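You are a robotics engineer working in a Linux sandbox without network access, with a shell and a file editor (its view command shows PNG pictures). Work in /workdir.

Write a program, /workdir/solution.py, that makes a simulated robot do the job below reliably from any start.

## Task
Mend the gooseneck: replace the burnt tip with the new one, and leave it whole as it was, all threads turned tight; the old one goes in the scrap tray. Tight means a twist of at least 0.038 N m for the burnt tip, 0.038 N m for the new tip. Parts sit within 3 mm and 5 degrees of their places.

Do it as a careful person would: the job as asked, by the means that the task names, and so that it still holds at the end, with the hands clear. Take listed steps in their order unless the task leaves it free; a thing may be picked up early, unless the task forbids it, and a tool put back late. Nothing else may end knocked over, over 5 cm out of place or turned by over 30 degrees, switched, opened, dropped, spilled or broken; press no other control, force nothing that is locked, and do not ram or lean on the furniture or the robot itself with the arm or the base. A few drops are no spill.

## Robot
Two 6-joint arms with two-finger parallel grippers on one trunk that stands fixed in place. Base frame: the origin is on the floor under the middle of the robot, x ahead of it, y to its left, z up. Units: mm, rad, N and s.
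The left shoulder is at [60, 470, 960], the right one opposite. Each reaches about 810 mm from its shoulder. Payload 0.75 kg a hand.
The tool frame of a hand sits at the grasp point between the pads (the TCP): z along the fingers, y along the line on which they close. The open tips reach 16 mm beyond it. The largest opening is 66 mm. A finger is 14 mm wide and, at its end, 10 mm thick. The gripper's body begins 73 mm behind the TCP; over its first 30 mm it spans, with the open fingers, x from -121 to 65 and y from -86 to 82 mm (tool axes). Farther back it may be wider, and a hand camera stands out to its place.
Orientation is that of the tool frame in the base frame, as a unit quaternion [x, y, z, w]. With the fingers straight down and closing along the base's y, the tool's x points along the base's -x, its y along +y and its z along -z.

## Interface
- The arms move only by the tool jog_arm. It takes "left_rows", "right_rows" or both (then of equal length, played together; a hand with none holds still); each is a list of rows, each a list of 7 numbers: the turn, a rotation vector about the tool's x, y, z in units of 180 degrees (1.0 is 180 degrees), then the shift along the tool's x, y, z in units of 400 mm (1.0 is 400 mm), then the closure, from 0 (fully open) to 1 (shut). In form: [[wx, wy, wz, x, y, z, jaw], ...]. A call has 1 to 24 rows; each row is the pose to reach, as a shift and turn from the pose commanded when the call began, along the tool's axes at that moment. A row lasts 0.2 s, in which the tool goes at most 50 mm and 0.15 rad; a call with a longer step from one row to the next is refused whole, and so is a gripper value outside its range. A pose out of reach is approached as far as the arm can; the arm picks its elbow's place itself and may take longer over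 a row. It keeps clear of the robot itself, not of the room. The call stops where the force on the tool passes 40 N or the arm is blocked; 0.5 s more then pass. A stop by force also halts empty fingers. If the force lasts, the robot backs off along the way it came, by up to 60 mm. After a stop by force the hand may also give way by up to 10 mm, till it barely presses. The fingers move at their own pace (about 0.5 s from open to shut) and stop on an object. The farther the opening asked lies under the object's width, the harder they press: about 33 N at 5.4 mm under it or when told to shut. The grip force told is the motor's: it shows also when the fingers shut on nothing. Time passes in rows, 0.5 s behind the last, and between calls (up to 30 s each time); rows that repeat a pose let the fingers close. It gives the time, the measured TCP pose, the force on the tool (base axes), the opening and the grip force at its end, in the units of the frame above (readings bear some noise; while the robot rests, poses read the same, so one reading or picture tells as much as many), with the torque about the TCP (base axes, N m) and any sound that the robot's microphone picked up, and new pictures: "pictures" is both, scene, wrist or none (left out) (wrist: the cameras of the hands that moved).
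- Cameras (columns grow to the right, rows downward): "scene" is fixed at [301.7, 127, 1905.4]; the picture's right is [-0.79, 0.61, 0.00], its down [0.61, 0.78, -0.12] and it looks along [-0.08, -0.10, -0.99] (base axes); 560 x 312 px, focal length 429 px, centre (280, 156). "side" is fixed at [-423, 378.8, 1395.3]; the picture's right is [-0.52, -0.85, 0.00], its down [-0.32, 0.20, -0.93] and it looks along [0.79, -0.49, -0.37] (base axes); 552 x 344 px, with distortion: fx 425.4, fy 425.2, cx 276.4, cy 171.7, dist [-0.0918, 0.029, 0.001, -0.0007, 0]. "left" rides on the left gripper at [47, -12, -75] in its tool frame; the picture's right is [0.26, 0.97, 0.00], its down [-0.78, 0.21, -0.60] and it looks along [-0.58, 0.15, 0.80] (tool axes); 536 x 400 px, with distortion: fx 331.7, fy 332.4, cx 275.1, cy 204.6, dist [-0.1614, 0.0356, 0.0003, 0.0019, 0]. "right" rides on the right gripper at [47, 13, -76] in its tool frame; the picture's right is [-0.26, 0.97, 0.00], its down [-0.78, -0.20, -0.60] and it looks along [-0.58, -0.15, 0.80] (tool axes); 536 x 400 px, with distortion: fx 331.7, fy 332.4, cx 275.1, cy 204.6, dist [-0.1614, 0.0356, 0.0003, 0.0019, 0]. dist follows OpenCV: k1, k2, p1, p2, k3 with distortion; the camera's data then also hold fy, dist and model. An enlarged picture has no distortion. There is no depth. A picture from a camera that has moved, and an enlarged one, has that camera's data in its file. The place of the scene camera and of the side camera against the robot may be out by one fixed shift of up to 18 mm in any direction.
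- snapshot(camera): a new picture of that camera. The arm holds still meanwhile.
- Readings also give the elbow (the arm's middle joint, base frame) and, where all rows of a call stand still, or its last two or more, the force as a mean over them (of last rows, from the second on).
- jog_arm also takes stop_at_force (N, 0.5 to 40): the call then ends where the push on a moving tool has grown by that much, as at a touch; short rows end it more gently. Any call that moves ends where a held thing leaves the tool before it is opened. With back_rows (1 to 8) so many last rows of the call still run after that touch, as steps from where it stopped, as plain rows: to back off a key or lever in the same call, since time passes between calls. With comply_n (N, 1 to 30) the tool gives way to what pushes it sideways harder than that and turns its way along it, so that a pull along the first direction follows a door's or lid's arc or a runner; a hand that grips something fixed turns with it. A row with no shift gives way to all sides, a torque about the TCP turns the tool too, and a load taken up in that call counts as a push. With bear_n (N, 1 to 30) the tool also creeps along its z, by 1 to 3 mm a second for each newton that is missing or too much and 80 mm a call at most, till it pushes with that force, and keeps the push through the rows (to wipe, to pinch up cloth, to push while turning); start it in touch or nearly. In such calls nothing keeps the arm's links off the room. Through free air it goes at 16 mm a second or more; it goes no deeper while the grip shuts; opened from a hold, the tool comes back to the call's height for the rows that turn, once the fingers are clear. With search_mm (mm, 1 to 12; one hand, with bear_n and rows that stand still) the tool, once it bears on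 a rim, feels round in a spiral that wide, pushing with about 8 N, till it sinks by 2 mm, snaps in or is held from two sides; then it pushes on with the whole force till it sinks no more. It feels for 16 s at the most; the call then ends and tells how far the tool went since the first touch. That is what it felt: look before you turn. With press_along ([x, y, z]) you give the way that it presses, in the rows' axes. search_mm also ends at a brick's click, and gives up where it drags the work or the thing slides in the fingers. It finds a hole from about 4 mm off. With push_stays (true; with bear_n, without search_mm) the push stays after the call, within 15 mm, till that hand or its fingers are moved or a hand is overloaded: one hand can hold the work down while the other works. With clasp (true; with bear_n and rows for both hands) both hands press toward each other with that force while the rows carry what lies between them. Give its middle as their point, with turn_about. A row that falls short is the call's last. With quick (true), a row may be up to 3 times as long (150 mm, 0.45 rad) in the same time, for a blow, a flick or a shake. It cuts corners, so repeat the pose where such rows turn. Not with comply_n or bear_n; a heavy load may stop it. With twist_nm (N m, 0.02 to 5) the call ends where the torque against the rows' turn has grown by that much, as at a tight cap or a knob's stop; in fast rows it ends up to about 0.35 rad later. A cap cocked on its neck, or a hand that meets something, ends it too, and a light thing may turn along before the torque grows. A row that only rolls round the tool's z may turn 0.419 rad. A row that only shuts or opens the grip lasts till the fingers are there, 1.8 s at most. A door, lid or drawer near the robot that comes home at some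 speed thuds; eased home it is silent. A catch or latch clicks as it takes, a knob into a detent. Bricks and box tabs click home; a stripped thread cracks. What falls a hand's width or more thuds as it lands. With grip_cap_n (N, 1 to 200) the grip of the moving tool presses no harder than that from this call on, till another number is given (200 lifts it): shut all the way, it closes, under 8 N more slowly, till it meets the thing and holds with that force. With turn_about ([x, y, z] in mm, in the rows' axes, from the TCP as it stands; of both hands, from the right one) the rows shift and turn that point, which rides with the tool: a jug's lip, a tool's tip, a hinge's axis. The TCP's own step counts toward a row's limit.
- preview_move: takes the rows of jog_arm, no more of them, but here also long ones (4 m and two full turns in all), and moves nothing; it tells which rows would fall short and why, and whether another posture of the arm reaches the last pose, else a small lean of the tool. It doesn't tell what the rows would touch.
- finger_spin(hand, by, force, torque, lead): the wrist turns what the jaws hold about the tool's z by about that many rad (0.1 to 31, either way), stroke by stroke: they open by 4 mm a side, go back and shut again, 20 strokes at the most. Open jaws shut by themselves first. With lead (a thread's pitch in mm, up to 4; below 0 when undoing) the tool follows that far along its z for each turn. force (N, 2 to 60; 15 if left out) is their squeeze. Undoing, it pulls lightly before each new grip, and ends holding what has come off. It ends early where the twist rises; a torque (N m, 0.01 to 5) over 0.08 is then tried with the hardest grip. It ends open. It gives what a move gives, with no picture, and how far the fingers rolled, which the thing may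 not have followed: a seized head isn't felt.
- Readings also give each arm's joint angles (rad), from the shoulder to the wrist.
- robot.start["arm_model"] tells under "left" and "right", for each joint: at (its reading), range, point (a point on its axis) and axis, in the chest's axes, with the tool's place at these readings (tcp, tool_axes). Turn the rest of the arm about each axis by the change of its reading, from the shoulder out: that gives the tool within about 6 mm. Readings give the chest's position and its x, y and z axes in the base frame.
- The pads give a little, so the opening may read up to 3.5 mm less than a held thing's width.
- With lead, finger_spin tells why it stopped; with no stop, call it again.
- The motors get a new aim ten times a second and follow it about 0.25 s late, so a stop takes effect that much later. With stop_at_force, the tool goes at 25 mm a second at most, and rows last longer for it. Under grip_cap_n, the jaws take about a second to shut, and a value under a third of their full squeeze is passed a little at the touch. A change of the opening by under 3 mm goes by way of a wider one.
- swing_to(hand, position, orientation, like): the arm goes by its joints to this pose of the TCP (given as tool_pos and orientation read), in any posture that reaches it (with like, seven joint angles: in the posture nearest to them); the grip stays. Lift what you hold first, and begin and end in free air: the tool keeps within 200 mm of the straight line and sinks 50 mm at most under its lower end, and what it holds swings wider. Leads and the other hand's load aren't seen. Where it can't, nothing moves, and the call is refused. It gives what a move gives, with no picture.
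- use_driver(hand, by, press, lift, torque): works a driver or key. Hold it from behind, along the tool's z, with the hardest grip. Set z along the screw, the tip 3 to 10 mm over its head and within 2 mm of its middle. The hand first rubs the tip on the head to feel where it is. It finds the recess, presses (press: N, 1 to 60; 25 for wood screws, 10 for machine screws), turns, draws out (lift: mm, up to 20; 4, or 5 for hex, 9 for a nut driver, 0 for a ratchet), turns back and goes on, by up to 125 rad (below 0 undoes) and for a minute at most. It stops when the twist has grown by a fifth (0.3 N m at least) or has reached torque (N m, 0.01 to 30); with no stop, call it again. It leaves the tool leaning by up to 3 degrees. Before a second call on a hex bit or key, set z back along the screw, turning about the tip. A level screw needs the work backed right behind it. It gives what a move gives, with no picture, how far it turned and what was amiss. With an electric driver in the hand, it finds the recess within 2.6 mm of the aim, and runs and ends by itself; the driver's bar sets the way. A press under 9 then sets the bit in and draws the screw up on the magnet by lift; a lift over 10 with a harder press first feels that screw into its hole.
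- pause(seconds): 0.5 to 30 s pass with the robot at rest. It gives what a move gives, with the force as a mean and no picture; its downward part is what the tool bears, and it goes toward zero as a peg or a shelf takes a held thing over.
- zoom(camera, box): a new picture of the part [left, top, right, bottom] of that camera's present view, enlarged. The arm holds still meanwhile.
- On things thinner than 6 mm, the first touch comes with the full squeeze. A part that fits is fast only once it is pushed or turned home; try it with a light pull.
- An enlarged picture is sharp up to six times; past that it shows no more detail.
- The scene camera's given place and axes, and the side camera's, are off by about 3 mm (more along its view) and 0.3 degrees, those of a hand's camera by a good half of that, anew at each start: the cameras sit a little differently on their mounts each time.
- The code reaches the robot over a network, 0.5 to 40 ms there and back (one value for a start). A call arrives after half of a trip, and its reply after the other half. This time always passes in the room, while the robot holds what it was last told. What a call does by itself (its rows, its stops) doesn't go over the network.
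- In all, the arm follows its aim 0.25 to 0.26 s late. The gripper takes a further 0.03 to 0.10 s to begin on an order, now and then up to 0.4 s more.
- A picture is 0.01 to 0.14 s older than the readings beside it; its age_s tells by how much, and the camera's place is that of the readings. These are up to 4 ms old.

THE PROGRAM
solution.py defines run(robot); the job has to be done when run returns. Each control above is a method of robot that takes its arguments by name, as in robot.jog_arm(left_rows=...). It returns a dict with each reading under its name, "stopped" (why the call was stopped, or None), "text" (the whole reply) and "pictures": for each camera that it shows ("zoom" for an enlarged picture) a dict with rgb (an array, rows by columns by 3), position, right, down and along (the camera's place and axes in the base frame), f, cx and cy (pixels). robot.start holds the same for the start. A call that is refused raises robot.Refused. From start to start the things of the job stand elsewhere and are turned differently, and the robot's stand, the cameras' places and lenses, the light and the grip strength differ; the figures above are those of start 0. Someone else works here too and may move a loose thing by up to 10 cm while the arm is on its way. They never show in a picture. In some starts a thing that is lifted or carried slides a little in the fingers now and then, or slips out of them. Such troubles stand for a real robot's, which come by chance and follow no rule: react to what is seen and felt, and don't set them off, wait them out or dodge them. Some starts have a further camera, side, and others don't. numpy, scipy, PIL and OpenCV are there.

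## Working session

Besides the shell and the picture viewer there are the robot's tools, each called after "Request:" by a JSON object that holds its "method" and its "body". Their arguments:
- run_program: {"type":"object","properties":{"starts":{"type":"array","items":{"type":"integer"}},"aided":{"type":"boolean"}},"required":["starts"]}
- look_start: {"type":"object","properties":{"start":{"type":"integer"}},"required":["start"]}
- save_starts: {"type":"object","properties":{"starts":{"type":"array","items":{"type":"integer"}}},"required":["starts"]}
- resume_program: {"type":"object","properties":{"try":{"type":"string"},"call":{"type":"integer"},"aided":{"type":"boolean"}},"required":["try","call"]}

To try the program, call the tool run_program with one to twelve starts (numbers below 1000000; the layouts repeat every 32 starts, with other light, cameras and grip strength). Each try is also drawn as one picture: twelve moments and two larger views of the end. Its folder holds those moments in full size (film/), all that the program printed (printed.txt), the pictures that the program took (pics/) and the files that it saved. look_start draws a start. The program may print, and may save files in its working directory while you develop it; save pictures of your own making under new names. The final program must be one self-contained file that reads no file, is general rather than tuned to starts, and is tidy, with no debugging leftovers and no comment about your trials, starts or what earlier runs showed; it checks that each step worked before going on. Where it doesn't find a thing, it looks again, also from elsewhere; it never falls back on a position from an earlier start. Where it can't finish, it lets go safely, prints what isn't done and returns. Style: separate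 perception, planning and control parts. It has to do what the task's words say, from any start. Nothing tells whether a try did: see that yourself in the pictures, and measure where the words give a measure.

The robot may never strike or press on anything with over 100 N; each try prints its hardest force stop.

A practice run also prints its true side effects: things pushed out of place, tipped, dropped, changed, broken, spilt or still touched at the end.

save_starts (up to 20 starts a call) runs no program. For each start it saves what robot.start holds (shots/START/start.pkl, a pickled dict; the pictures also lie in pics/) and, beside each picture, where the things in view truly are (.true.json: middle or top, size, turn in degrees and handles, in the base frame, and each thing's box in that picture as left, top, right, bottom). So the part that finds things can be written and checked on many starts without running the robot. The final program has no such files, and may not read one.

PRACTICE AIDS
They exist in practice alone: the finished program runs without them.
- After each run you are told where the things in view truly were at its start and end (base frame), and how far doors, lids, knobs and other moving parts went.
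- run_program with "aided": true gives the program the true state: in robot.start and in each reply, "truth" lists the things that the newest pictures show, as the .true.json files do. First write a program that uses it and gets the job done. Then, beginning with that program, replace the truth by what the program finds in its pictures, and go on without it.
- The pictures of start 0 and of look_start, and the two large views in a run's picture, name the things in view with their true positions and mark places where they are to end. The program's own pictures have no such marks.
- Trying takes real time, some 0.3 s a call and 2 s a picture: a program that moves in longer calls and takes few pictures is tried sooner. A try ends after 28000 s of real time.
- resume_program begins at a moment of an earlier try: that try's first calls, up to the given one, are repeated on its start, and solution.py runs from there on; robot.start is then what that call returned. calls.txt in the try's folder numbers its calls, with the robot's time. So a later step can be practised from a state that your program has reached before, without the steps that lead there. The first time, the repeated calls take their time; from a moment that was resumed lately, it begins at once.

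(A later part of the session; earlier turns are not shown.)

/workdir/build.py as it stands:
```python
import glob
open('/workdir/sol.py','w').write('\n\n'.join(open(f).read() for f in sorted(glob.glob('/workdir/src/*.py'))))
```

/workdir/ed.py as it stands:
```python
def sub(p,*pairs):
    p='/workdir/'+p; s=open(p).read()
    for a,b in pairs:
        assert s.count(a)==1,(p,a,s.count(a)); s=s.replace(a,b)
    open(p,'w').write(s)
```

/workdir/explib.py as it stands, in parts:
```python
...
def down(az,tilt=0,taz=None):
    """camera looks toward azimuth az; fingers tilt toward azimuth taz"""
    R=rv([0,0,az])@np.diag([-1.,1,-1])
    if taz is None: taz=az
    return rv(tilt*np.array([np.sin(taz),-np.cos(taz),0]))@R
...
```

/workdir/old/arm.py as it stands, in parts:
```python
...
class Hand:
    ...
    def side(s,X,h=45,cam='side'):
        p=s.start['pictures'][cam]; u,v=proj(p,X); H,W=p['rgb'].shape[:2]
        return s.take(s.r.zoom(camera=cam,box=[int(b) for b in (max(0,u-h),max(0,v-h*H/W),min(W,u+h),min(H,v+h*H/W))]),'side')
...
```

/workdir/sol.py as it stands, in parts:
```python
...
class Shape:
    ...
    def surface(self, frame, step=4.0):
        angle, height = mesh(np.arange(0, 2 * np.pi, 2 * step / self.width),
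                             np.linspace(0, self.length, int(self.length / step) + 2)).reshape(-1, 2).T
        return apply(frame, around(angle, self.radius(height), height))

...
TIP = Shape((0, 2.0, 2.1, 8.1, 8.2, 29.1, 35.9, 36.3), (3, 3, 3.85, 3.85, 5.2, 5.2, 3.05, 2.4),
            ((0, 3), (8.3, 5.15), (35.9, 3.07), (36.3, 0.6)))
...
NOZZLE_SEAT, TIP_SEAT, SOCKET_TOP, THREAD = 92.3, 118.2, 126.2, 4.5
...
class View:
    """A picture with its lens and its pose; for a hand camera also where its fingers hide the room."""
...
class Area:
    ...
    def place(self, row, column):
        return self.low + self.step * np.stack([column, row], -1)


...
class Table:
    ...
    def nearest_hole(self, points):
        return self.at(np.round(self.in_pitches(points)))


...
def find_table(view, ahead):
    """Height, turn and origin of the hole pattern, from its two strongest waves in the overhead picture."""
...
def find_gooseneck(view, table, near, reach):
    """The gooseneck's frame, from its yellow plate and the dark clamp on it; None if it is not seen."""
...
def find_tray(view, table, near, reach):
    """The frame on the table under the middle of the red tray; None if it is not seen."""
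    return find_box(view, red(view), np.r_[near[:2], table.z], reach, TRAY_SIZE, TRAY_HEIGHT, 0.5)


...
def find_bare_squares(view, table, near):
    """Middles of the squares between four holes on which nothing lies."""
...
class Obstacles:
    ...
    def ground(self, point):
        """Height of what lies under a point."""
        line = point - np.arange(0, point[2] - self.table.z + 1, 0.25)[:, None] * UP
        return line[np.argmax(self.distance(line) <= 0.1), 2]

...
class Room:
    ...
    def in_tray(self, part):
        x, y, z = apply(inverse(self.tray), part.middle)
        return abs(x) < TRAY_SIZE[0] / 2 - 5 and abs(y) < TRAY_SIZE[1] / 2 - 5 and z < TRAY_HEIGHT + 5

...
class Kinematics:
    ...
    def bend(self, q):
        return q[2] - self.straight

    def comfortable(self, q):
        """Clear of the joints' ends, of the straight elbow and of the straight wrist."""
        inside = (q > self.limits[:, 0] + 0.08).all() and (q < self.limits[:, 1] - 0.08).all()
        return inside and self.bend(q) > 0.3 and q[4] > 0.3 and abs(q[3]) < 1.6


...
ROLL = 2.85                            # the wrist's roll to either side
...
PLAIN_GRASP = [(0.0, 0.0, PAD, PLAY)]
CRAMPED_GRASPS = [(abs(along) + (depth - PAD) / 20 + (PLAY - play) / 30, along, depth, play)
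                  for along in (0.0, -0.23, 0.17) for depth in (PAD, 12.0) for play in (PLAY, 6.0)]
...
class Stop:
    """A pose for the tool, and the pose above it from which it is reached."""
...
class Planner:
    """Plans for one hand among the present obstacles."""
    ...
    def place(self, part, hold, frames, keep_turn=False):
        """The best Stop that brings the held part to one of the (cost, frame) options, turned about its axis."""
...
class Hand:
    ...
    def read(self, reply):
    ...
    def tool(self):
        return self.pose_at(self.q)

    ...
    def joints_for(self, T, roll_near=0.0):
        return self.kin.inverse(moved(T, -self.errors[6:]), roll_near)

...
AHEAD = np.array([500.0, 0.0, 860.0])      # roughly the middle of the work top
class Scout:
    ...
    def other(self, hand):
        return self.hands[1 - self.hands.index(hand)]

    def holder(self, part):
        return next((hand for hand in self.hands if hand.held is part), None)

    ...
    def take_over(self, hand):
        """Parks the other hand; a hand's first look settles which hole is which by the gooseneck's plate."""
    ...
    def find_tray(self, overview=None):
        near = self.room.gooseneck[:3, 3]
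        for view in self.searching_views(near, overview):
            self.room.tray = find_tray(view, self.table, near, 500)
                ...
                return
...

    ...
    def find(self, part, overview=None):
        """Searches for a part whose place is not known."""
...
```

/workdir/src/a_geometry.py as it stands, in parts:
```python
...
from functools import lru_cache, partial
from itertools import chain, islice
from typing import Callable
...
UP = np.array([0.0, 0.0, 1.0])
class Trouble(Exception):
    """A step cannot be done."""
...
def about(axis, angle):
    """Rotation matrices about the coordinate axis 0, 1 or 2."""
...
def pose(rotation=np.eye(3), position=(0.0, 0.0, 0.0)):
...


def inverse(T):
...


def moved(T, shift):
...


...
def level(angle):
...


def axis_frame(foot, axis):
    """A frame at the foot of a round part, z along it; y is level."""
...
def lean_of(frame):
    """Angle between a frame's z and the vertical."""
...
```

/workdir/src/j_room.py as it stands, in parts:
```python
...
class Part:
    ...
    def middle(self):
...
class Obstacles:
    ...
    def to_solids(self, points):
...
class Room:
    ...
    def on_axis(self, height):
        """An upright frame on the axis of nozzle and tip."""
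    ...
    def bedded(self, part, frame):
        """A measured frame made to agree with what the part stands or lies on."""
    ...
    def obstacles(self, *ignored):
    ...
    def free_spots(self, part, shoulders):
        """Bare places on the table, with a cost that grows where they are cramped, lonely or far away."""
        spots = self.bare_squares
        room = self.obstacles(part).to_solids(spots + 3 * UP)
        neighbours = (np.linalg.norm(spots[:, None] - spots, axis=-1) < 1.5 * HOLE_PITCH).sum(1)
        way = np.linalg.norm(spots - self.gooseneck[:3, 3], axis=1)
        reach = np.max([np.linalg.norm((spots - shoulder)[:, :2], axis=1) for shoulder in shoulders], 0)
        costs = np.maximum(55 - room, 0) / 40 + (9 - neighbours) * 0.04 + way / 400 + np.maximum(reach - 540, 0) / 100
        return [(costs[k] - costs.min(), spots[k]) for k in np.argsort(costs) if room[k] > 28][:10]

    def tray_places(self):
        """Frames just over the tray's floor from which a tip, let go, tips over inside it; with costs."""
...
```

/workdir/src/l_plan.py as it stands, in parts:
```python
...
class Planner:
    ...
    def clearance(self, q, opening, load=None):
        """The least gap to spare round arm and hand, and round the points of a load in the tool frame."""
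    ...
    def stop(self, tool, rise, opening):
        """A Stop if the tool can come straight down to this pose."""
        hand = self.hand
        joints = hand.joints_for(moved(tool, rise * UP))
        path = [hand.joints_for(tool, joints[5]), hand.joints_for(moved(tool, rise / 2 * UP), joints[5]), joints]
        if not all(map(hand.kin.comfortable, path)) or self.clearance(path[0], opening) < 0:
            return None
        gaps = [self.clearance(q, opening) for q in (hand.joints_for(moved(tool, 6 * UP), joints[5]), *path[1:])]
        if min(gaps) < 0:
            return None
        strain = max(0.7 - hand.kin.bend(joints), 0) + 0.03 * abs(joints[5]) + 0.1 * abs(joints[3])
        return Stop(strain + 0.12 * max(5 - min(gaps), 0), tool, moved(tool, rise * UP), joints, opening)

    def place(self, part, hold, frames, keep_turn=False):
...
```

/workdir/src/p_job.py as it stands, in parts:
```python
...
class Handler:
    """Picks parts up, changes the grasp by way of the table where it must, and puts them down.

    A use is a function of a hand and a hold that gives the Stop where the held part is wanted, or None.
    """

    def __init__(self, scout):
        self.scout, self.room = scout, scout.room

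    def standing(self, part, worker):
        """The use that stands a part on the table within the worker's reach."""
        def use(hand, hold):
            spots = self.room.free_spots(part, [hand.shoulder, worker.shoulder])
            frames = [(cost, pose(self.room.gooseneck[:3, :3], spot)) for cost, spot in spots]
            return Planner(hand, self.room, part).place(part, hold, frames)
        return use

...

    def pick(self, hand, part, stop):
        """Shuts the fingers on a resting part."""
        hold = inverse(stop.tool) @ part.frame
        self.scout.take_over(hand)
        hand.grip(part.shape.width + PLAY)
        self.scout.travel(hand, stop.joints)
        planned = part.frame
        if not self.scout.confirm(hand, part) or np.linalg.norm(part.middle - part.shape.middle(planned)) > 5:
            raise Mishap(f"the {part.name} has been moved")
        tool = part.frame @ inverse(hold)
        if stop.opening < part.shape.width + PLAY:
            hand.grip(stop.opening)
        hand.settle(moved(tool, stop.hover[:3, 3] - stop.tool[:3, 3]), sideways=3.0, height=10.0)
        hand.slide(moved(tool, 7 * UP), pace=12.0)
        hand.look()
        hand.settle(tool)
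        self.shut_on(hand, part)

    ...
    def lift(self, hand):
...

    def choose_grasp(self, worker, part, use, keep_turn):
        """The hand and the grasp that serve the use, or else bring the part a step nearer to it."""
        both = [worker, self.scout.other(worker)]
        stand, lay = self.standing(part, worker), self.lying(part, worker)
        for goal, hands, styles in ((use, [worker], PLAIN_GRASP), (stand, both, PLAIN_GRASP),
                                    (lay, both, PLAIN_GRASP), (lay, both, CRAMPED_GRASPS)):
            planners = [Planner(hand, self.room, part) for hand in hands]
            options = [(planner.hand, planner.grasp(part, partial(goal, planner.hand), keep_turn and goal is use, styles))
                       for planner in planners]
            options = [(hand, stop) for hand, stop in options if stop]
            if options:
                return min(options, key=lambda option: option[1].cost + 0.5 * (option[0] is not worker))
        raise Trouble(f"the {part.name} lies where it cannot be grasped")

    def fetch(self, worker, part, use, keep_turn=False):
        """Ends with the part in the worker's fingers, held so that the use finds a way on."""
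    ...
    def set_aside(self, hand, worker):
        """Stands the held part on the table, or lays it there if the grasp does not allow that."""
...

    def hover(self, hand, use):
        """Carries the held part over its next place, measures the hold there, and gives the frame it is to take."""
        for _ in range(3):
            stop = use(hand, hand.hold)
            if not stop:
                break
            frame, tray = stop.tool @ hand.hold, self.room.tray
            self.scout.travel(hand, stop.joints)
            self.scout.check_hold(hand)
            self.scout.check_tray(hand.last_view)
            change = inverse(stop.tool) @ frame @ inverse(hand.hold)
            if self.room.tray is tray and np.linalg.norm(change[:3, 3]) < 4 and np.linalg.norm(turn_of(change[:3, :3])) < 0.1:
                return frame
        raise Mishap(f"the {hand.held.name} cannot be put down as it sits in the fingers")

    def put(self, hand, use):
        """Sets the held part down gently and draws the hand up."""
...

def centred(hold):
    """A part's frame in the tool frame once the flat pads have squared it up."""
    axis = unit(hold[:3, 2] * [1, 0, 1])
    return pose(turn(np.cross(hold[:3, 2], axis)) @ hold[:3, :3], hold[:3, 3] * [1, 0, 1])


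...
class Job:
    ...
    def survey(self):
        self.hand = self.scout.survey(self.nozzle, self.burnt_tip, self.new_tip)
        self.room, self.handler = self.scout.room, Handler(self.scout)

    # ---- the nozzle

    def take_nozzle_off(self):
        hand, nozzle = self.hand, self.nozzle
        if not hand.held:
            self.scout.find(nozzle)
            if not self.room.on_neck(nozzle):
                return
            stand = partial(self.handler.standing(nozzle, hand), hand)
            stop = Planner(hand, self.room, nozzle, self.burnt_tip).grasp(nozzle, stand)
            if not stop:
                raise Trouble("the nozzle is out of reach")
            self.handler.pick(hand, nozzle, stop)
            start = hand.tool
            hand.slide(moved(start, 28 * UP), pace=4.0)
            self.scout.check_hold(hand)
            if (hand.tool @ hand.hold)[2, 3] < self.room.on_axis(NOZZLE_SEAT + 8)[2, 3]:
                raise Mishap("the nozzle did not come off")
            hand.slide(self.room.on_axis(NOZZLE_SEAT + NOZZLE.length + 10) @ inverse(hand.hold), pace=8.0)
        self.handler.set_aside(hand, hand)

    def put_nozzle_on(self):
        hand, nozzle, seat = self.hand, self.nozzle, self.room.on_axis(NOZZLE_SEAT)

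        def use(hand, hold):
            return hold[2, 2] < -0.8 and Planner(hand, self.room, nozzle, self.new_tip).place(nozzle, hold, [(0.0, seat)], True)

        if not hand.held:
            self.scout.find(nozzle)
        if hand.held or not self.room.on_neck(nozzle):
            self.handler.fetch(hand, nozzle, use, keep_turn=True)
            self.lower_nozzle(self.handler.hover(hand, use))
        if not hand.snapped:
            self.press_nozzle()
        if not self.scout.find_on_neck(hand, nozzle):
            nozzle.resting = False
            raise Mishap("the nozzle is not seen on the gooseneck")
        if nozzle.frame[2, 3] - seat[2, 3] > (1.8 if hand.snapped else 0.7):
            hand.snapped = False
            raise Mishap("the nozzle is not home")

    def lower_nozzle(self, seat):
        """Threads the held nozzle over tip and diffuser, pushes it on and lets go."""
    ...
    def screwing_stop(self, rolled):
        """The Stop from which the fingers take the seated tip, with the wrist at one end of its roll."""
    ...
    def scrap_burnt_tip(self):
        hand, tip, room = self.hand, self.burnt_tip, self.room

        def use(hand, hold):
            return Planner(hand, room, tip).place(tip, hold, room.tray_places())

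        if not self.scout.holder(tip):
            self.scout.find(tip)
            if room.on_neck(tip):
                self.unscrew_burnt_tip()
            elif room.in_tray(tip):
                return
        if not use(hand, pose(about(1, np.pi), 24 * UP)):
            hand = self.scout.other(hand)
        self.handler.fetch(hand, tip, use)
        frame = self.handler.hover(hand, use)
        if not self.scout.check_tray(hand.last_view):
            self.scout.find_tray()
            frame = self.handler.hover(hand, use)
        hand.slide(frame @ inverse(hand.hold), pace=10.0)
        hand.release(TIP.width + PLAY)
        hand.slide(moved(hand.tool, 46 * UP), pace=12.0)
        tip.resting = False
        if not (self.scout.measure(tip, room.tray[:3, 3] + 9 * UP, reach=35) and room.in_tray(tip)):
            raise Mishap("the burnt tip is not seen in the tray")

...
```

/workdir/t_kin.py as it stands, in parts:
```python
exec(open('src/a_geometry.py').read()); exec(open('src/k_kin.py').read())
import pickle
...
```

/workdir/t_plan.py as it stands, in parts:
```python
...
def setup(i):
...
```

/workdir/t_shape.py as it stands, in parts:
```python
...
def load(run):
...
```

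```bash
cd /workdir; cat > /tmp/e4.py <<'E'
import sys; sys.path.insert(0,'/workdir')
from ed import sub
s=open('/workdir/src/p_job.py').read()
i=s.index('    def standing(self'); j=s.index('    def pick(self')
s=s[:i]+s[j:]
i=s.index('    def choose_grasp(self'); j=s.index('    def hover(self')
s=s[:i]+'''    def fetch(self, errand):
        """Ends with the part in the worker's fingers, held so that it can be used."""
        part, worker = errand.part, errand.worker
        for _ in range(8):
            hand = self.scout.holder(part)
            if hand is worker and errand.use(worker, worker.hold):
                return
            if hand:
                self.put(hand, errand.way_down(hand))
            self.scout.find(part)
            hand, stop = errand.next_grasp()
            if not hand.located:
                self.scout.take_over(hand)
                hand, stop = errand.next_grasp()
            self.pick(hand, part, stop)
            self.lift(hand)
        raise Trouble(f"the {part.name} cannot be brought into a fitting grasp")

'''+s[j:]
open('/workdir/src/p_job.py','w').write(s)
open('/workdir/src/l_planz.py','w').write('''class Errand:
    """Plans how a part gets into the worker's fingers for a use, by way of the table where one grasp does not do.

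    A use is a function of a hand and a hold that gives the Stop where the held part is wanted, or None.
    """

    def __init__(self, room, worker, helper, part, use, keep_turn=False):
        self.room, self.worker, self.helper = room, worker, helper
        self.part, self.use, self.keep_turn = part, use, keep_turn
        self.known_places = {}

    def grasp(self, hand, frame, use, **options):
        return Planner(hand, self.room, self.part).grasp(replace(self.part, frame=frame), partial(use, hand), **options)

    def stand(self, hand, hold):
        """The use that stands the part where the worker can take it for its own use."""
        def places():
            for cost, spot in self.room.free_spots(self.part, [hand.shoulder, self.worker.shoulder])[:24]:
                frame = pose(self.room.gooseneck[:3, :3], spot)
                yield cost, frame, self.grasp(self.worker, frame, self.use)
        return self.put_down(hand, hold, "standing", places())

    def lay(self, hand, hold):
        """The use that lays the part with its nose toward the worker's shoulder, so that it can be stood up."""
        def places():
            shape, spots = self.part.shape, self.room.free_spots(self.part, [hand.shoulder, self.worker.shoulder])
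            for (cost, spot), swerve in product(spots[:12], (0.0, -0.6, 0.6)):
                axis = level(np.arctan2(*(self.worker.shoulder - spot)[1::-1]) + swerve)
                frame = axis_frame(spot + (shape.width / 2 + 0.5) * UP - shape.length / 2 * axis, axis)
                yield cost, frame, self.grasp(self.worker, frame, self.stand)
        return self.put_down(hand, hold, "lying", places())

    def put_down(self, hand, hold, posture, places):
        """The best Stop at one of the first few (cost, frame, onward Stop) places that have a way on."""
        key = hand, posture, self.room.tray.tobytes(), self.part.frame.tobytes()
        if key not in self.known_places:
            self.known_places[key] = list(islice((place for place in places if place[2]), 6))
        frames = [(cost + 0.5 * onward.cost + gap / 2, moved(frame, gap * UP))
                  for cost, frame, onward in self.known_places[key] for gap in (0, 3)]
        return Planner(hand, self.room, self.part).place(self.part, hold, frames)

    def way_down(self, hand):
        """The use that stands the held part on the table, or lays it there if the grasp does not allow that."""
        return self.stand if self.stand(hand, hand.hold) else self.lay

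    def next_grasp(self):
        """The hand and the grasp that serve the use, or else bring the part a step nearer to it."""
        frame, hands = self.part.frame, (self.worker, self.helper)
        stop = self.grasp(self.worker, frame, self.use, keep_turn=self.keep_turn)
        if stop:
            return self.worker, stop
        for use, styles in ((self.stand, PLAIN_GRASP), (self.lay, PLAIN_GRASP), (self.lay, CRAMPED_GRASPS)):
            options = [(hand, self.grasp(hand, frame, use, styles=styles)) for hand in hands]
            options = [(hand, stop) for hand, stop in options if stop]
            if options:
                return min(options, key=lambda option: option[1].cost + 0.5 * (option[0] is self.helper))
        raise Trouble(f"the {self.part.name} lies where it cannot be grasped")
''')
sub('src/a_geometry.py',('chain, islice','chain, islice, product'))
sub('src/j_room.py',
('''        return [(costs[k] - costs.min(), spots[k]) for k in np.argsort(costs) if room[k] > 28][:10]''',
'''        elsewhere = np.linalg.norm((spots - part.middle)[:, :2], axis=1) > 12
        return [(costs[k] - costs.min(), spots[k]) for k in np.argsort(costs) if room[k] > 28 and elsewhere[k]]'''),
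('"""Bare places on the table, with','"""Other bare places for a part, with'))
sub('src/p_job.py',
('''    """Picks parts up, changes the grasp by way of the table where it must, and puts them down.

    A use is a function of a hand and a hold that gives the Stop where the held part is wanted, or None.
    """
''','''    """Picks parts up and puts them down."""
'''),
('''        self.room, self.handler = self.scout.room, Handler(self.scout)

''','''        self.room, self.handler = self.scout.room, Handler(self.scout)

    def errand(self, hand, part, use, keep_turn=False):
        return Errand(self.room, hand, self.scout.other(hand), part, use, keep_turn)

'''),
('''    def take_nozzle_off(self):
        hand, nozzle = self.hand, self.nozzle
''','''    def onto_neck(self, hand, hold):
        seat = [(0.0, self.room.on_axis(NOZZLE_SEAT))]
        planner = Planner(hand, self.room, self.nozzle, self.burnt_tip, self.new_tip)
        return hold[2, 2] < -0.8 and planner.place(self.nozzle, hold, seat, keep_turn=True)

    def take_nozzle_off(self):
        hand, nozzle = self.hand, self.nozzle
        errand = self.errand(hand, nozzle, self.onto_neck)
'''),
('''            stand = partial(self.handler.standing(nozzle, hand), hand)
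            stop = Planner(hand, self.room, nozzle, self.burnt_tip).grasp(nozzle, stand)
''','''            stop = Planner(hand, self.room, nozzle, self.burnt_tip).grasp(nozzle, partial(errand.stand, hand))
'''),
('''        self.handler.set_aside(hand, hand)

    def put_nozzle_on''','''        self.handler.put(hand, errand.way_down(hand))

    def put_nozzle_on'''),
('''
        def use(hand, hold):
            return hold[2, 2] < -0.8 and Planner(hand, self.room, nozzle, self.new_tip).place(nozzle, hold, [(0.0, seat)], True)

''',''),
('''            self.handler.fetch(hand, nozzle, use, keep_turn=True)
            self.lower_nozzle(self.handler.hover(hand, use))
''','''            self.handler.fetch(self.errand(hand, nozzle, self.onto_neck, keep_turn=True))
            self.lower_nozzle(self.handler.hover(hand, self.onto_neck))
'''),
('''        self.handler.fetch(hand, tip, use)
        frame =''','''        self.handler.fetch(self.errand(hand, tip, use))
        frame ='''),
('''            self.handler.fetch(hand, tip, use)
            self.scout.travel''','''            self.handler.fetch(self.errand(hand, tip, use))
            self.scout.travel'''),
('''                self.handler.set_aside(hand, hand)
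''','''                self.handler.put(hand, self.errand(hand, hand.held, anywhere).way_down(hand))
'''),
('''def centred(hold)''','''def anywhere(hand, hold):
    """The use that any hold serves."""
    return Stop(0.0, hand.tool, hand.tool, hand.q)


def centred(hold)'''))
E
python3 /tmp/e4.py && mv src/l_planz.py src/l_z_errand.py && python3 build.py && python3 -c "import devrun" && cat > t_chain.py <<'E'
"random placements: follows the chain of grasps and put-downs to the use"
from t_plan import *
def chain_of(j,P,use,worker=None):
    w=worker or j.hand; e=j.errand(w,P,use); o=[]
    for k in range(6):
        try: h,s=e.next_grasp()
        except Trouble: return o+['STUCK']
        hold=inverse(s.tool)@P.frame
        if h is w and use(h,hold): return o+['use']
        h.hold=hold; u=e.way_down(h); p=u(h,hold)
        if not p: return o+['NOPLACE']
        o.append('%s:%s l%.0f/%.0f'%(h.side[0],u.__name__,180-np.degrees(lean_of(s.tool)),180-np.degrees(lean_of(p.tool))))
        P.frame=moved(j.room.bedded(P,p.tool@hold),np.r_[np.random.normal(0,1.5,2),0])
    return o+['LOOP']
def tipuse(j):
    def use(hand,hold): return hold[2,2]<-np.cos(.07) and abs(TIP.middle(hold)[0])<2 and 21<hold[2,3]<36 and j.screwing_stop(-ROLL)
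    return use
def real_squares(j,i):
    st=pickle.load(open(f'shots/{i}/start.pkl','rb')); v=View(st['pictures']['scene']); tb=find_table(v,AHEAD); g=find_gooseneck(v,tb,AHEAD,450)
    d=j.room.gooseneck[:3,3]-g[:3,3]; d[:2]=tb.nearest_hole(g[:3,3])[:2]*-1+j.room.gooseneck[:2,3]
    sq=find_bare_squares(v,tb,g[:3,3])+d
    if j.room.tray is None: j.room.tray=moved(find_tray(v,tb,AHEAD,600),d)
    return sq
def prep(i):
    j=setup(i); real_squares(j,i); room=j.room; G=room.gooseneck[:3,3]
    room.bare_squares=room.bare_squares[room.obstacles().to_solids(room.bare_squares+2*UP)>22]
    j.hand=h=min(j.scout.hands,key=lambda hand: np.linalg.norm(0.9*G+0.1*room.tray[:3,3]-hand.shoulder)); N=j.nozzle
    e=j.errand(h,N,j.onto_neck); g=Planner(h,room,N,j.burnt_tip).grasp(N,partial(e.stand,h)); hold=inverse(g.tool)@N.frame; N.frame=e.stand(h,hold).tool@hold
    return j
if __name__=='__main__':
  for i in map(int,sys.argv[1:]) if sys.argv[1:] else range(32):
    t0=time.time(); j=prep(i); room=j.room; h=j.hand; B=j.burnt_tip; B.resting=False; o=[i,h.side[0],(j.nozzle.frame[:2,3]-room.gooseneck[:2,3]).astype(int)]
    use=lambda hand,hold: Planner(hand,room,B).place(B,hold,room.tray_places()); hold=pose(about(1,np.pi),24*UP)
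    if not use(h,hold):
        hp=j.scout.other(h); p=j.errand(hp,B,use).stand(h,hold); B.frame=p.tool@hold; o+=['handover',(B.frame[:2,3]-room.gooseneck[:2,3]).astype(int),chain_of(j,B,use,hp)]
    print(*o,chain_of(j,j.new_tip,tipuse(j)),'%.1fs'%(time.time()-t0),flush=True)
E
(python3 t_chain.py $(seq 0 15) > /tmp/n.txt 2>&1 &  python3 t_chain.py $(seq 16 31) > /tmp/t.txt 2>&1; wait); cat /tmp/n.txt /tmp/t.txt
```

```text
0 l [125 125] ['use'] 15.2s
1 r [ 75 -75] ['use'] 6.1s
2 r [ 75 -75] ['use'] 8.1s
3 r [ 75 -75] ['use'] 7.0s
4 r [ 75 -75] ['r:stand l25/25', 'use'] 11.0s
5 r [  75 -125] ['use'] 6.7s
6 r [75 75] ['r:lay l0/0', 'r:stand l35/55', 'use'] 47.3s
7 r [ 75 -75] ['use'] 5.1s
8 l [-75 175] ['use'] 15.1s
9 l [ 25 175] ['use'] 7.3s
10 r [ 75 -75] ['r:stand l15/15', 'use'] 9.9s
11 r [ 75 -75] ['r:lay l0/0', 'r:stand l50/40', 'use'] 20.7s
12 l [ 75 175] ['use'] 6.2s
13 r [ 75 -75] ['use'] 5.5s
14 r [ 75 -75] ['use'] 6.0s
15 r [125 -25] ['use'] 7.2s
16 r [-125  -75] handover [-125   25] ['use'] ['use'] 43.6s
17 r [ 75 -75] ['r:stand l38/45', 'use'] 8.9s
18 r [ 75 -75] ['use'] 6.5s
19 r [ 75 -75] ['use'] 5.4s
20 r [ 75 -75] ['use'] 6.1s
21 r [ 75 -75] ['r:stand l20/20', 'use'] 10.4s
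22 r [ 75 -75] ['r:lay l20/20', 'r:stand l50/40', 'use'] 17.1s
23 r [ 75 -75] ['use'] 5.3s
24 r [ 75 -75] ['use'] 5.0s
25 r [ 75 -75] ['l:stand l20/20', 'r:stand l5/5', 'use'] 18.7s
26 r [ 75 -75] ['use'] 5.8s
27 r [ 75 -75] ['use'] 5.4s
28 r [  75 -125] ['use'] 6.3s
29 l [125 125] ['l:stand l45/45', 'use'] 22.7s
30 r [  75 -125] ['r:stand l10/10', 'use'] 9.8s
31 r [ 75 -75] ['r:stand l15/15', 'use'] 15.4s
```

```bash
cd /workdir; python3 -m cProfile -s tottime t_chain.py 6 2>&1 | head -24 | cut -c1-130
```

```text
6 r [75 75] ['r:lay l0/0', 'r:stand l35/55', 'use'] 58.3s
         14155049 function calls (14106028 primitive calls) in 59.226 seconds

   Ordered by: internal time

   ncalls  tottime  percall  cumtime  percall filename:lineno(function)
    28903    9.109    0.000   17.169    0.001 sol.py:819(to_solids)
   145172    7.217    0.000   13.617    0.000 sol.py:946(inverse)
    29663    4.386    0.000    4.386    0.000 {built-in method numpy._core._multiarray_umath.c_einsum}
   463248    4.103    0.000    4.646    0.000 sol.py:46(about)
   335532    3.464    0.000    3.464    0.000 {method 'reduce' of 'numpy.ufunc' objects}
    27607    2.052    0.000   30.090    0.001 sol.py:1029(clearance)
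    86897    1.935    0.000    2.512    0.000 _index_tricks_impl.py:344(__getitem__)
   147637    1.933    0.000    2.049    0.000 sol.py:70(apply)
    56569    1.750    0.000    3.178    0.000 function_base.py:26(linspace)
   343013    1.718    0.000    1.718    0.000 _methods.py:98(_clip)
   423825    1.552    0.000    2.132    0.000 _twodim_base_impl.py:176(eye)
   423821    1.278    0.000    3.410    0.000 sol.py:56(pose)
   159346    1.115    0.000    1.115    0.000 {built-in method builtins.abs}
   326189    0.934    0.000    3.524    0.000 sol.py:66(moved)
    84697    0.909    0.000    1.775    0.000 sol.py:962(comfortable)
    27609    0.846    0.000    2.855    0.000 sol.py:929(links)
   343012    0.798    0.000    3.740    0.000 fromnumeric.py:2241(clip)
    47279    0.783    0.000   49.705    0.001 sol.py:1040(stop)
```

```bash
cd /workdir; cat > /tmp/e5.py <<'E'
import sys; sys.path.insert(0,'/workdir')
from ed import sub
sub('src/l_plan.py',
('''        hand = self.hand
        joints = hand.joints_for(moved(tool, rise * UP))
        path = [hand.joints_for(tool, joints[5]), hand.joints_for(moved(tool, rise / 2 * UP), joints[5]), joints]
        if not all(map(hand.kin.comfortable, path)) or self.clearance(path[0], opening) < 0:
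            return None
        gaps = [self.clearance(q, opening) for q in (hand.joints_for(moved(tool, 6 * UP), joints[5]), *path[1:])]
        if min(gaps) < 0:
            return None
        strain = max(0.7 - hand.kin.bend(joints), 0) + 0.03 * abs(joints[5]) + 0.1 * abs(joints[3])
        return Stop(strain + 0.12 * max(5 - min(gaps), 0), tool, moved(tool, rise * UP), joints, opening)
''','''        hand, gaps, q = self.hand, [], np.zeros(6)
        for height in (0, 6, rise / 2, rise):
            q = hand.joints_for(moved(tool, height * UP), q[5])
            gaps.append(self.clearance(q, opening) if hand.kin.comfortable(q) else -1)
            if gaps[-1] < 0:
                return None
        strain = max(0.7 - hand.kin.bend(q), 0) + 0.03 * abs(q[5]) + 0.1 * abs(q[3])
        return Stop(strain + 0.12 * max(5 - min(gaps[1:]), 0), tool, moved(tool, rise * UP), q, opening)
'''))
E
python3 /tmp/e5.py; python3 build.py; cat > t_stuck.py <<'E'
from t_chain import *
rng=np.random.default_rng(int(sys.argv[1])); which=sys.argv[2]; N=int(sys.argv[3]); res=[]
def scene(rng,which):
    i=rng.integers(32); j=prep(i); room=j.room; h=j.hand; G=room.gooseneck[:3,3]
    P=j.nozzle if which=='n' else j.new_tip
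    if which=='n': j.new_tip.resting=False
    ob=room.obstacles(P); r=P.shape.width/2
    def fr(c,a):
        return axis_frame(c-P.shape.length/2*level(a),level(a))
    def ok(F): return ob.to_solids(P.shape.surface(F)).min()>0
    while True:
        c=np.r_[G[:2]+rng.normal(0,60,2)+[40,0],850+r+.05]; c[2]=ob.ground(c+[0,0,30])+r+.2; a=rng.uniform(0,6.28)
        if ok(fr(c,a)) and c[2]<850+r+9 and c[0]>235: break
    hit=False
    for k in range(int(rng.uniform(0,150))):
        if not ok(fr(c+level(a+1.57),a)): hit=True; break
        if c[0]<235 or ob.ground(c+level(a+1.57))<c[2]-r-1: break
        c=c+level(a+1.57)
    P.frame=fr(c,a)
    return i,j,P,'%d %s %s a%.0f %s %s'%(i,h.side[0],(c-G).round(),np.degrees(a),'hit' if hit else '','tray' if room.in_tray(P) else '')
for n in range(N):
    i,j,P,txt=scene(rng,which); t0=time.time(); F=P.frame
    o=chain_of(j,P,j.onto_neck if which=='n' else tipuse(j))
    if o[-1]!='use' or len(o)>3: print(txt,o,'%.0fs'%(time.time()-t0),flush=True)
    if o[-1]=='STUCK': P.frame=F; pickle.dump((j,P,txt),open(f'/tmp/stuck_{which}{n}.pkl','wb'))
    res.append(o[-1])
print({k:res.count(k) for k in set(res)})
E
rm -f /tmp/stuck_*; (timeout 560 python3 t_stuck.py 1 n 30 > /tmp/n.txt 2>&1 &  timeout 560 python3 t_stuck.py 2 t 30 > /tmp/t.txt 2>&1; wait); cat /tmp/n.txt /tmp/t.txt
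```

```text
2 r [22. -0. 20.] a101 hit  ['STUCK'] 10s
13 r [-35. -15.  20.] a238 hit  ['STUCK'] 1s
20 r [45.  1. 12.] a109 hit  ['STUCK'] 1s
12 l [181. -36.  12.] a290   ['STUCK'] 0s
14 r [178.  29.  12.] a285 hit  ['STUCK'] 1s
26 r [  4. -18.  13.] a33 hit  ['STUCK'] 1s
6 r [-2. 23. 13.] a228 hit  ['STUCK'] 0s
10 r [-32.  71.  13.] a318 hit  ['STUCK'] 1s
27 r [-15. -10.  13.] a321 hit  ['STUCK'] 1s
14 r [29. -6. 13.] a300   ['STUCK'] 1s
14 r [ 59. -66.   5.] a222 hit  ['STUCK'] 1s
17 r [96. 46.  5.] a334 hit  ['STUCK'] 1s
16 r [93. 23.  5.] a160   ['STUCK'] 1s
3 r [23.  6. 13.] a53 hit  ['STUCK'] 0s
14 r [179.  21.   5.] a318 hit  ['STUCK'] 1s
3 r [-23.  29.  13.] a104   ['STUCK'] 1s
22 r [ 62. -90.   5.] a348 hit  ['STUCK'] 1s
20 r [ 69. -58.   5.] a212 hit  ['STUCK'] 1s
7 r [14. 16. 13.] a87 hit  ['STUCK'] 1s
12 l [117.  25.   9.] a234 hit tray ['STUCK'] 1s
{'STUCK': 15, 'use': 15}
```

```bash
cd /workdir; cp sol.py old/sol023.py; cat /tmp/n.txt | tail -3
```

```text
20 r [45.  1. 12.] a109 hit  ['STUCK'] 1s
12 l [181. -36.  12.] a290   ['STUCK'] 0s
14 r [178.  29.  12.] a285 hit  ['STUCK'] 1s
```

Request:
{"method": "run_program", "body": {"starts": [144,157,139,129,130,131,133,135,137,140,158,159], "aided": true}}

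```text
start 144: the program ran to its end; ended at 484 s after 345 calls; force stops 0; side effects: none; picture: runs/023_start144/film.png
truly, at the start (base frame, mm): new tip middle [502.0, -118.0, 868.0], turned 87.0 degrees; push-on nozzle middle [400.0, -50.0, 975.0], turned -90.0 degrees; scrap top [444.0, 160.0, 854.0], turned -66.0 degrees; scrap tray middle [444.0, 160.0, 862.0], turned -66.0 degrees
truly, at the end (base frame, mm): new tip middle [400.0, -50.0, 986.0], turned -105.0 degrees; push-on nozzle middle [400.0, -50.0, 975.0], turned -92.0 degrees; burnt tip middle [450.0, 155.0, 859.0], turned 47.0 degrees; scrap top [444.0, 160.0, 854.0], turned -66.0 degrees
truly, parts that move: torch trigger slides from 0 (shut) to 3 (open) mm: -0 at the start, -0 to -0 on the way, -0 at the end
The gooseneck is mended.

start 157: the program ran to its end; ended at 473 s after 337 calls; force stops 0; side effects: none; picture: runs/023_start157/film.png
truly, at the start (base frame, mm): new tip middle [449.0, -74.0, 868.0], turned -12.0 degrees; push-on nozzle middle [350.0, 0.0, 975.0], turned -90.0 degrees; scrap top [326.0, 189.0, 854.0], turned -109.0 degrees; scrap tray middle [326.0, 189.0, 862.0], turned -109.0 degrees; wire brush middle [560.0, 50.0, 870.0], turned -85.0 degrees
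truly, at the end (base frame, mm): new tip middle [350.0, 0.0, 986.0], turned -147.0 degrees; push-on nozzle middle [350.0, 0.0, 975.0], turned -90.0 degrees; burnt tip middle [331.0, 182.0, 859.0], turned 44.0 degrees; scrap top [326.0, 189.0, 854.0], turned -109.0 degrees; scrap tray middle [326.0, 189.0, 862.0], turned -109.0 degrees; steel test strip middle [575.0, 300.0, 853.0], turned -95.0 degrees
truly, parts that move: torch trigger slides from 0 (shut) to 3 (open) mm: -0 at the start, -0 to -0 on the way, -0 at the end
The gooseneck is mended.

start 139: the program ran to its end; ended at 411 s after 246 calls; force stops 0; side effects: tn nozzle on the floor; tn tip is still touched; picture: runs/023_start139/film.png
truly, at the start (base frame, mm): new tip middle [402.0, -12.0, 855.0], turned -91.0 degrees; push-on nozzle middle [350.0, -100.0, 975.0], turned -90.0 degrees; burnt tip middle [350.0, -100.0, 986.0], turned -90.0 degrees; scrap top [290.0, 116.0, 854.0], turned -95.0 degrees; scrap tray middle [290.0, 116.0, 862.0], turned -95.0 degrees; wire brush middle [560.0, -50.0, 870.0], turned -85.0 degrees; steel test strip middle [575.0, 200.0, 853.0], turned -95.0 degrees
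truly, at the end (base frame, mm): new tip middle [19.0, -359.0, 899.0], turned -154.0 degrees; push-on nozzle middle [330.0, -76.0, 12.0], turned 129.0 degrees; burnt tip middle [280.0, 112.0, 859.0], turned -33.0 degrees; scrap top [290.0, 116.0, 854.0], turned -95.0 degrees; steel test strip middle [580.0, 360.0, 853.0], turned -87.0 degrees
truly, parts that move: torch trigger slides from 0 (shut) to 3 (open) mm: -0 at the start, -0 to -0 on the way, -0 at the end
Mishap in screwing the new tip in: the right arm was stopped: it fell short.
Mishap in screwing the new tip in: the right arm was stopped: it fell short.
Mishap in screwing the new tip in: the right arm was stopped: it fell short.
Mishap in screwing the new tip in: the new tip cannot be put down as it sits in the fingers.
Mishap in screwing the new tip in: the right arm was stopped: it fell short.
Mishap in screwing the new tip in: the new tip cannot be put down as it sits in the fingers.
Mishap in screwing the new tip in: the right arm was stopped: it fell short.
Mishap in clearing the hands: the new tip cannot be put down as it sits in the fingers.
Mishap in clearing the hands: the new tip cannot be put down as it sits in the fingers.
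Mishap in clearing the hands: the right arm was stopped: it fell short.
Mishap in clearing the hands: the right arm was stopped: it fell short.
Mishap in clearing the hands: the right arm was stopped: it fell short.
Mishap in clearing the hands: the right arm was stopped: it fell short.
Mishap in clearing the hands: the right arm was stopped: it fell short.
Not done: screwing the new tip in, putting the nozzle on.

start 129: the program ran to its end; ended at 366 s after 271 calls; force stops 0; side effects: none; picture: runs/023_start129/film.png
truly, at the start (base frame, mm): new tip middle [415.0, -130.0, 868.0], turned -104.0 degrees; push-on nozzle middle [350.0, -200.0, 975.0], turned -90.0 degrees; burnt tip middle [350.0, -200.0, 986.0], turned -90.0 degrees; scrap top [326.0, 44.0, 854.0], turned -73.0 degrees; wire brush middle [560.0, -150.0, 870.0], turned -85.0 degrees
truly, at the end (base frame, mm): new tip middle [350.0, -200.0, 986.0], turned 54.0 degrees; push-on nozzle middle [350.0, -200.0, 975.0], turned -90.0 degrees; burnt tip middle [319.0, 36.0, 859.0], turned -32.0 degrees; scrap top [326.0, 44.0, 854.0], turned -73.0 degrees
truly, parts that move: torch trigger slides from 0 (shut) to 3 (open) mm: -0 at the start, -0 to -0 on the way, -0 at the end
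The gooseneck is mended.

start 130: the program ran to its end; ended at 656 s after 389 calls; force stops 0; side effects: none; picture: runs/023_start130/film.png
truly, at the start (base frame, mm): new tip middle [263.0, -142.0, 868.0], turned 78.0 degrees; push-on nozzle middle [350.0, -50.0, 975.0], turned -90.0 degrees; burnt tip middle [350.0, -50.0, 986.0], turned -90.0 degrees; scrap top [427.0, 115.0, 854.0], turned -100.0 degrees; scrap tray middle [427.0, 115.0, 862.0], turned -100.0 degrees; wire brush middle [560.0, 0.0, 870.0], turned -85.0 degrees
truly, at the end (base frame, mm): new tip middle [263.0, -142.0, 868.0], turned 78.0 degrees; push-on nozzle middle [350.0, -50.0, 975.0], turned -90.0 degrees; scrap top [427.0, 115.0, 854.0], turned -100.0 degrees
truly, parts that move: torch trigger slides from 0 (shut) to 3 (open) mm: -0 at the start, -0 to -0 on the way, -0 at the end
Giving up finding the parts: the new tip is nowhere to be seen.
Not done: finding the parts, taking the nozzle off, unscrewing the burnt tip, scrapping the burnt tip, screwing the new tip in, putting the nozzle on.

start 131: the program ran to its end; ended at 399 s after 285 calls; force stops 0; side effects: none; picture: runs/023_start131/film.png
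truly, at the start (base frame, mm): new tip middle [297.0, -89.0, 868.0], turned -22.0 degrees; push-on nozzle middle [400.0, -100.0, 975.0], turned -90.0 degrees; scrap top [438.0, 112.0, 854.0], turned -114.0 degrees; scrap tray middle [438.0, 112.0, 862.0], turned -114.0 degrees
truly, at the end (base frame, mm): new tip middle [400.0, -100.0, 986.0], turned 139.0 degrees; push-on nozzle middle [400.0, -100.0, 975.0], turned -91.0 degrees; burnt tip middle [432.0, 110.0, 859.0], turned -71.0 degrees; scrap top [438.0, 112.0, 854.0], turned -114.0 degrees
truly, parts that move: torch trigger slides from 0 (shut) to 3 (open) mm: -0 at the start, -0 to -0 on the way, -0 at the end
The gooseneck is mended.

start 133: the program ran to its end; ended at 384 s after 277 calls; force stops 0; side effects: none; picture: runs/023_start133/film.png
truly, at the start (base frame, mm): new tip middle [439.0, -168.0, 868.0], turned -96.0 degrees; push-on nozzle middle [350.0, -100.0, 975.0], turned -90.0 degrees; burnt tip middle [350.0, -100.0, 986.0], turned -90.0 degrees; scrap top [416.0, 105.0, 854.0], turned -99.0 degrees; scrap tray middle [416.0, 105.0, 862.0], turned -99.0 degrees; wire brush middle [560.0, -50.0, 870.0], turned -85.0 degrees; steel test strip middle [575.0, 200.0, 853.0], turned -95.0 degrees
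truly, at the end (base frame, mm): new tip middle [350.0, -100.0, 986.0], turned 76.0 degrees; push-on nozzle middle [350.0, -100.0, 975.0], turned -92.0 degrees; burnt tip middle [405.0, 104.0, 859.0], turned -73.0 degrees; scrap top [416.0, 105.0, 854.0], turned -99.0 degrees; steel test strip middle [580.0, 360.0, 853.0], turned -87.0 degrees
truly, parts that move: torch trigger slides from 0 (shut) to 3 (open) mm: -0 at the start, -0 to -0 on the way, -0 at the end
The gooseneck is mended.

start 135: the program ran to its end; ended at 389 s after 294 calls; force stops 0; side effects: none; picture: runs/023_start135/film.png
truly, at the start (base frame, mm): new tip middle [453.0, -152.0, 868.0], turned 175.0 degrees; push-on nozzle middle [350.0, -200.0, 975.0], turned -90.0 degrees; scrap top [419.0, -74.0, 854.0], turned -76.0 degrees; scrap tray middle [419.0, -74.0, 862.0], turned -76.0 degrees; wire brush middle [560.0, -150.0, 870.0], turned -85.0 degrees
truly, at the end (base frame, mm): new tip middle [350.0, -200.0, 986.0], turned -10.0 degrees; push-on nozzle middle [350.0, -200.0, 975.0], turned -90.0 degrees; burnt tip middle [414.0, -82.0, 859.0], turned -30.0 degrees; scrap top [419.0, -74.0, 854.0], turned -76.0 degrees
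truly, parts that move: torch trigger slides from 0 (shut) to 3 (open) mm: -0 at the start, -0 to -0 on the way, -0 at the end
The gooseneck is mended.

start 137: the program ran to its end; ended at 429 s after 309 calls; force stops 0; side effects: none; picture: runs/023_start137/film.png
truly, at the start (base frame, mm): new tip middle [413.0, 59.0, 868.0], turned 98.0 degrees; push-on nozzle middle [350.0, 100.0, 975.0], turned -90.0 degrees; scrap top [449.0, 176.0, 854.0], turned -177.0 degrees; scrap tray middle [449.0, 176.0, 862.0], turned -177.0 degrees; wire brush middle [560.0, 150.0, 870.0], turned -85.0 degrees
truly, at the end (base frame, mm): new tip middle [350.0, 100.0, 986.0], turned 36.0 degrees; push-on nozzle middle [350.0, 100.0, 975.0], turned -90.0 degrees; burnt tip middle [451.0, 181.0, 859.0], turned 47.0 degrees; scrap top [449.0, 176.0, 854.0], turned -177.0 degrees; steel test strip middle [575.0, 400.0, 853.0], turned -95.0 degrees; steel test strip middle [580.0, 560.0, 853.0], turned -87.0 degrees; scrap tray middle [449.0, 176.0, 862.0], turned -177.0 degrees
truly, parts that move: torch trigger slides from 0 (shut) to 3 (open) mm: -0 at the start, -0 to -0 on the way, -0 at the end
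The gooseneck is mended.

start 140: the program ran to its end; ended at 1028 s after 572 calls; force stops 0; side effects: none; picture: runs/023_start140/film.png
truly, at the start (base frame, mm): new tip middle [264.0, 26.0, 868.0], turned -5.0 degrees; push-on nozzle middle [350.0, 100.0, 975.0], turned -90.0 degrees; scrap top [441.0, 152.0, 854.0], turned -48.0 degrees; scrap tray middle [441.0, 152.0, 862.0], turned -48.0 degrees; wire brush middle [560.0, 150.0, 870.0], turned -85.0 degrees
truly, at the end (base frame, mm): new tip middle [264.0, 26.0, 868.0], turned -5.0 degrees; push-on nozzle middle [350.0, 100.0, 975.0], turned -90.0 degrees; scrap top [441.0, 152.0, 854.0], turned -48.0 degrees; steel test strip middle [575.0, 400.0, 853.0], turned -95.0 degrees; steel test strip middle [580.0, 560.0, 853.0], turned -87.0 degrees
truly, parts that move: torch trigger slides from 0 (shut) to 3 (open) mm: -0 at the start, -0 to -0 on the way, -0 at the end
Giving up finding the parts: the new tip is nowhere to be seen.
Not done: finding the parts, taking the nozzle off, unscrewing the burnt tip, scrapping the burnt tip, screwing the new tip in, putting the nozzle on.

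start 158: the program ran to its end; ended at 406 s after 302 calls; force stops 0; side effects: none; picture: runs/023_start158/film.png
truly, at the start (base frame, mm): new tip middle [411.0, -222.0, 868.0], turned 168.0 degrees; push-on nozzle middle [350.0, -200.0, 975.0], turned -90.0 degrees; burnt tip middle [350.0, -200.0, 986.0], turned -90.0 degrees; scrap top [441.0, -107.0, 854.0], turned -91.0 degrees; scrap tray middle [441.0, -107.0, 862.0], turned -91.0 degrees; wire brush middle [560.0, -150.0, 870.0], turned -85.0 degrees
truly, at the end (base frame, mm): new tip middle [350.0, -200.0, 986.0], turned -73.0 degrees; push-on nozzle middle [350.0, -200.0, 975.0], turned -90.0 degrees; burnt tip middle [429.0, -114.0, 859.0], turned -48.0 degrees; scrap top [441.0, -107.0, 854.0], turned -91.0 degrees
truly, parts that move: torch trigger slides from 0 (shut) to 3 (open) mm: -0 at the start, -0 to -0 on the way, -0 at the end
The gooseneck is mended.

start 159: the program ran to its end; ended at 340 s after 212 calls; force stops 0; side effects: none; picture: runs/023_start159/film.png
truly, at the start (base frame, mm): new tip middle [307.0, -41.0, 876.0], turned -33.0 degrees; push-on nozzle middle [350.0, -50.0, 975.0], turned -90.0 degrees; burnt tip middle [350.0, -50.0, 986.0], turned -90.0 degrees; scrap top [304.0, 174.0, 854.0], turned -63.0 degrees; scrap tray middle [304.0, 174.0, 862.0], turned -63.0 degrees; wire brush middle [560.0, 0.0, 870.0], turned -85.0 degrees; steel test strip middle [575.0, 250.0, 853.0], turned -95.0 degrees
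truly, at the end (base frame, mm): new tip middle [424.0, 24.0, 868.0], turned 7.0 degrees; push-on nozzle middle [425.0, -26.0, 882.0], turned -91.0 degrees; burnt tip middle [306.0, 168.0, 859.0], turned -15.0 degrees; scrap top [304.0, 174.0, 854.0], turned -63.0 degrees; steel test strip middle [580.0, 410.0, 853.0], turned -87.0 degrees; scrap tray middle [304.0, 174.0, 862.0], turned -63.0 degrees
truly, parts that move: torch trigger slides from 0 (shut) to 3 (open) mm: -0 at the start, -0 to -0 on the way, -0 at the end
Mishap in screwing the new tip in: the right arm was stopped: it fell short.
Mishap in screwing the new tip in: the new tip cannot be put down as it sits in the fingers.
Mishap in screwing the new tip in: the new tip cannot be put down as it sits in the fingers.
Mishap in screwing the new tip in: the new tip cannot be put down as it sits in the fingers.
Mishap in screwing the new tip in: the new tip cannot be put down as it sits in the fingers.
Mishap in screwing the new tip in: the new tip cannot be put down as it sits in the fingers.
Mishap in screwing the new tip in: the new tip cannot be put down as it sits in the fingers.
Not done: screwing the new tip in, putting the nozzle on.
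```

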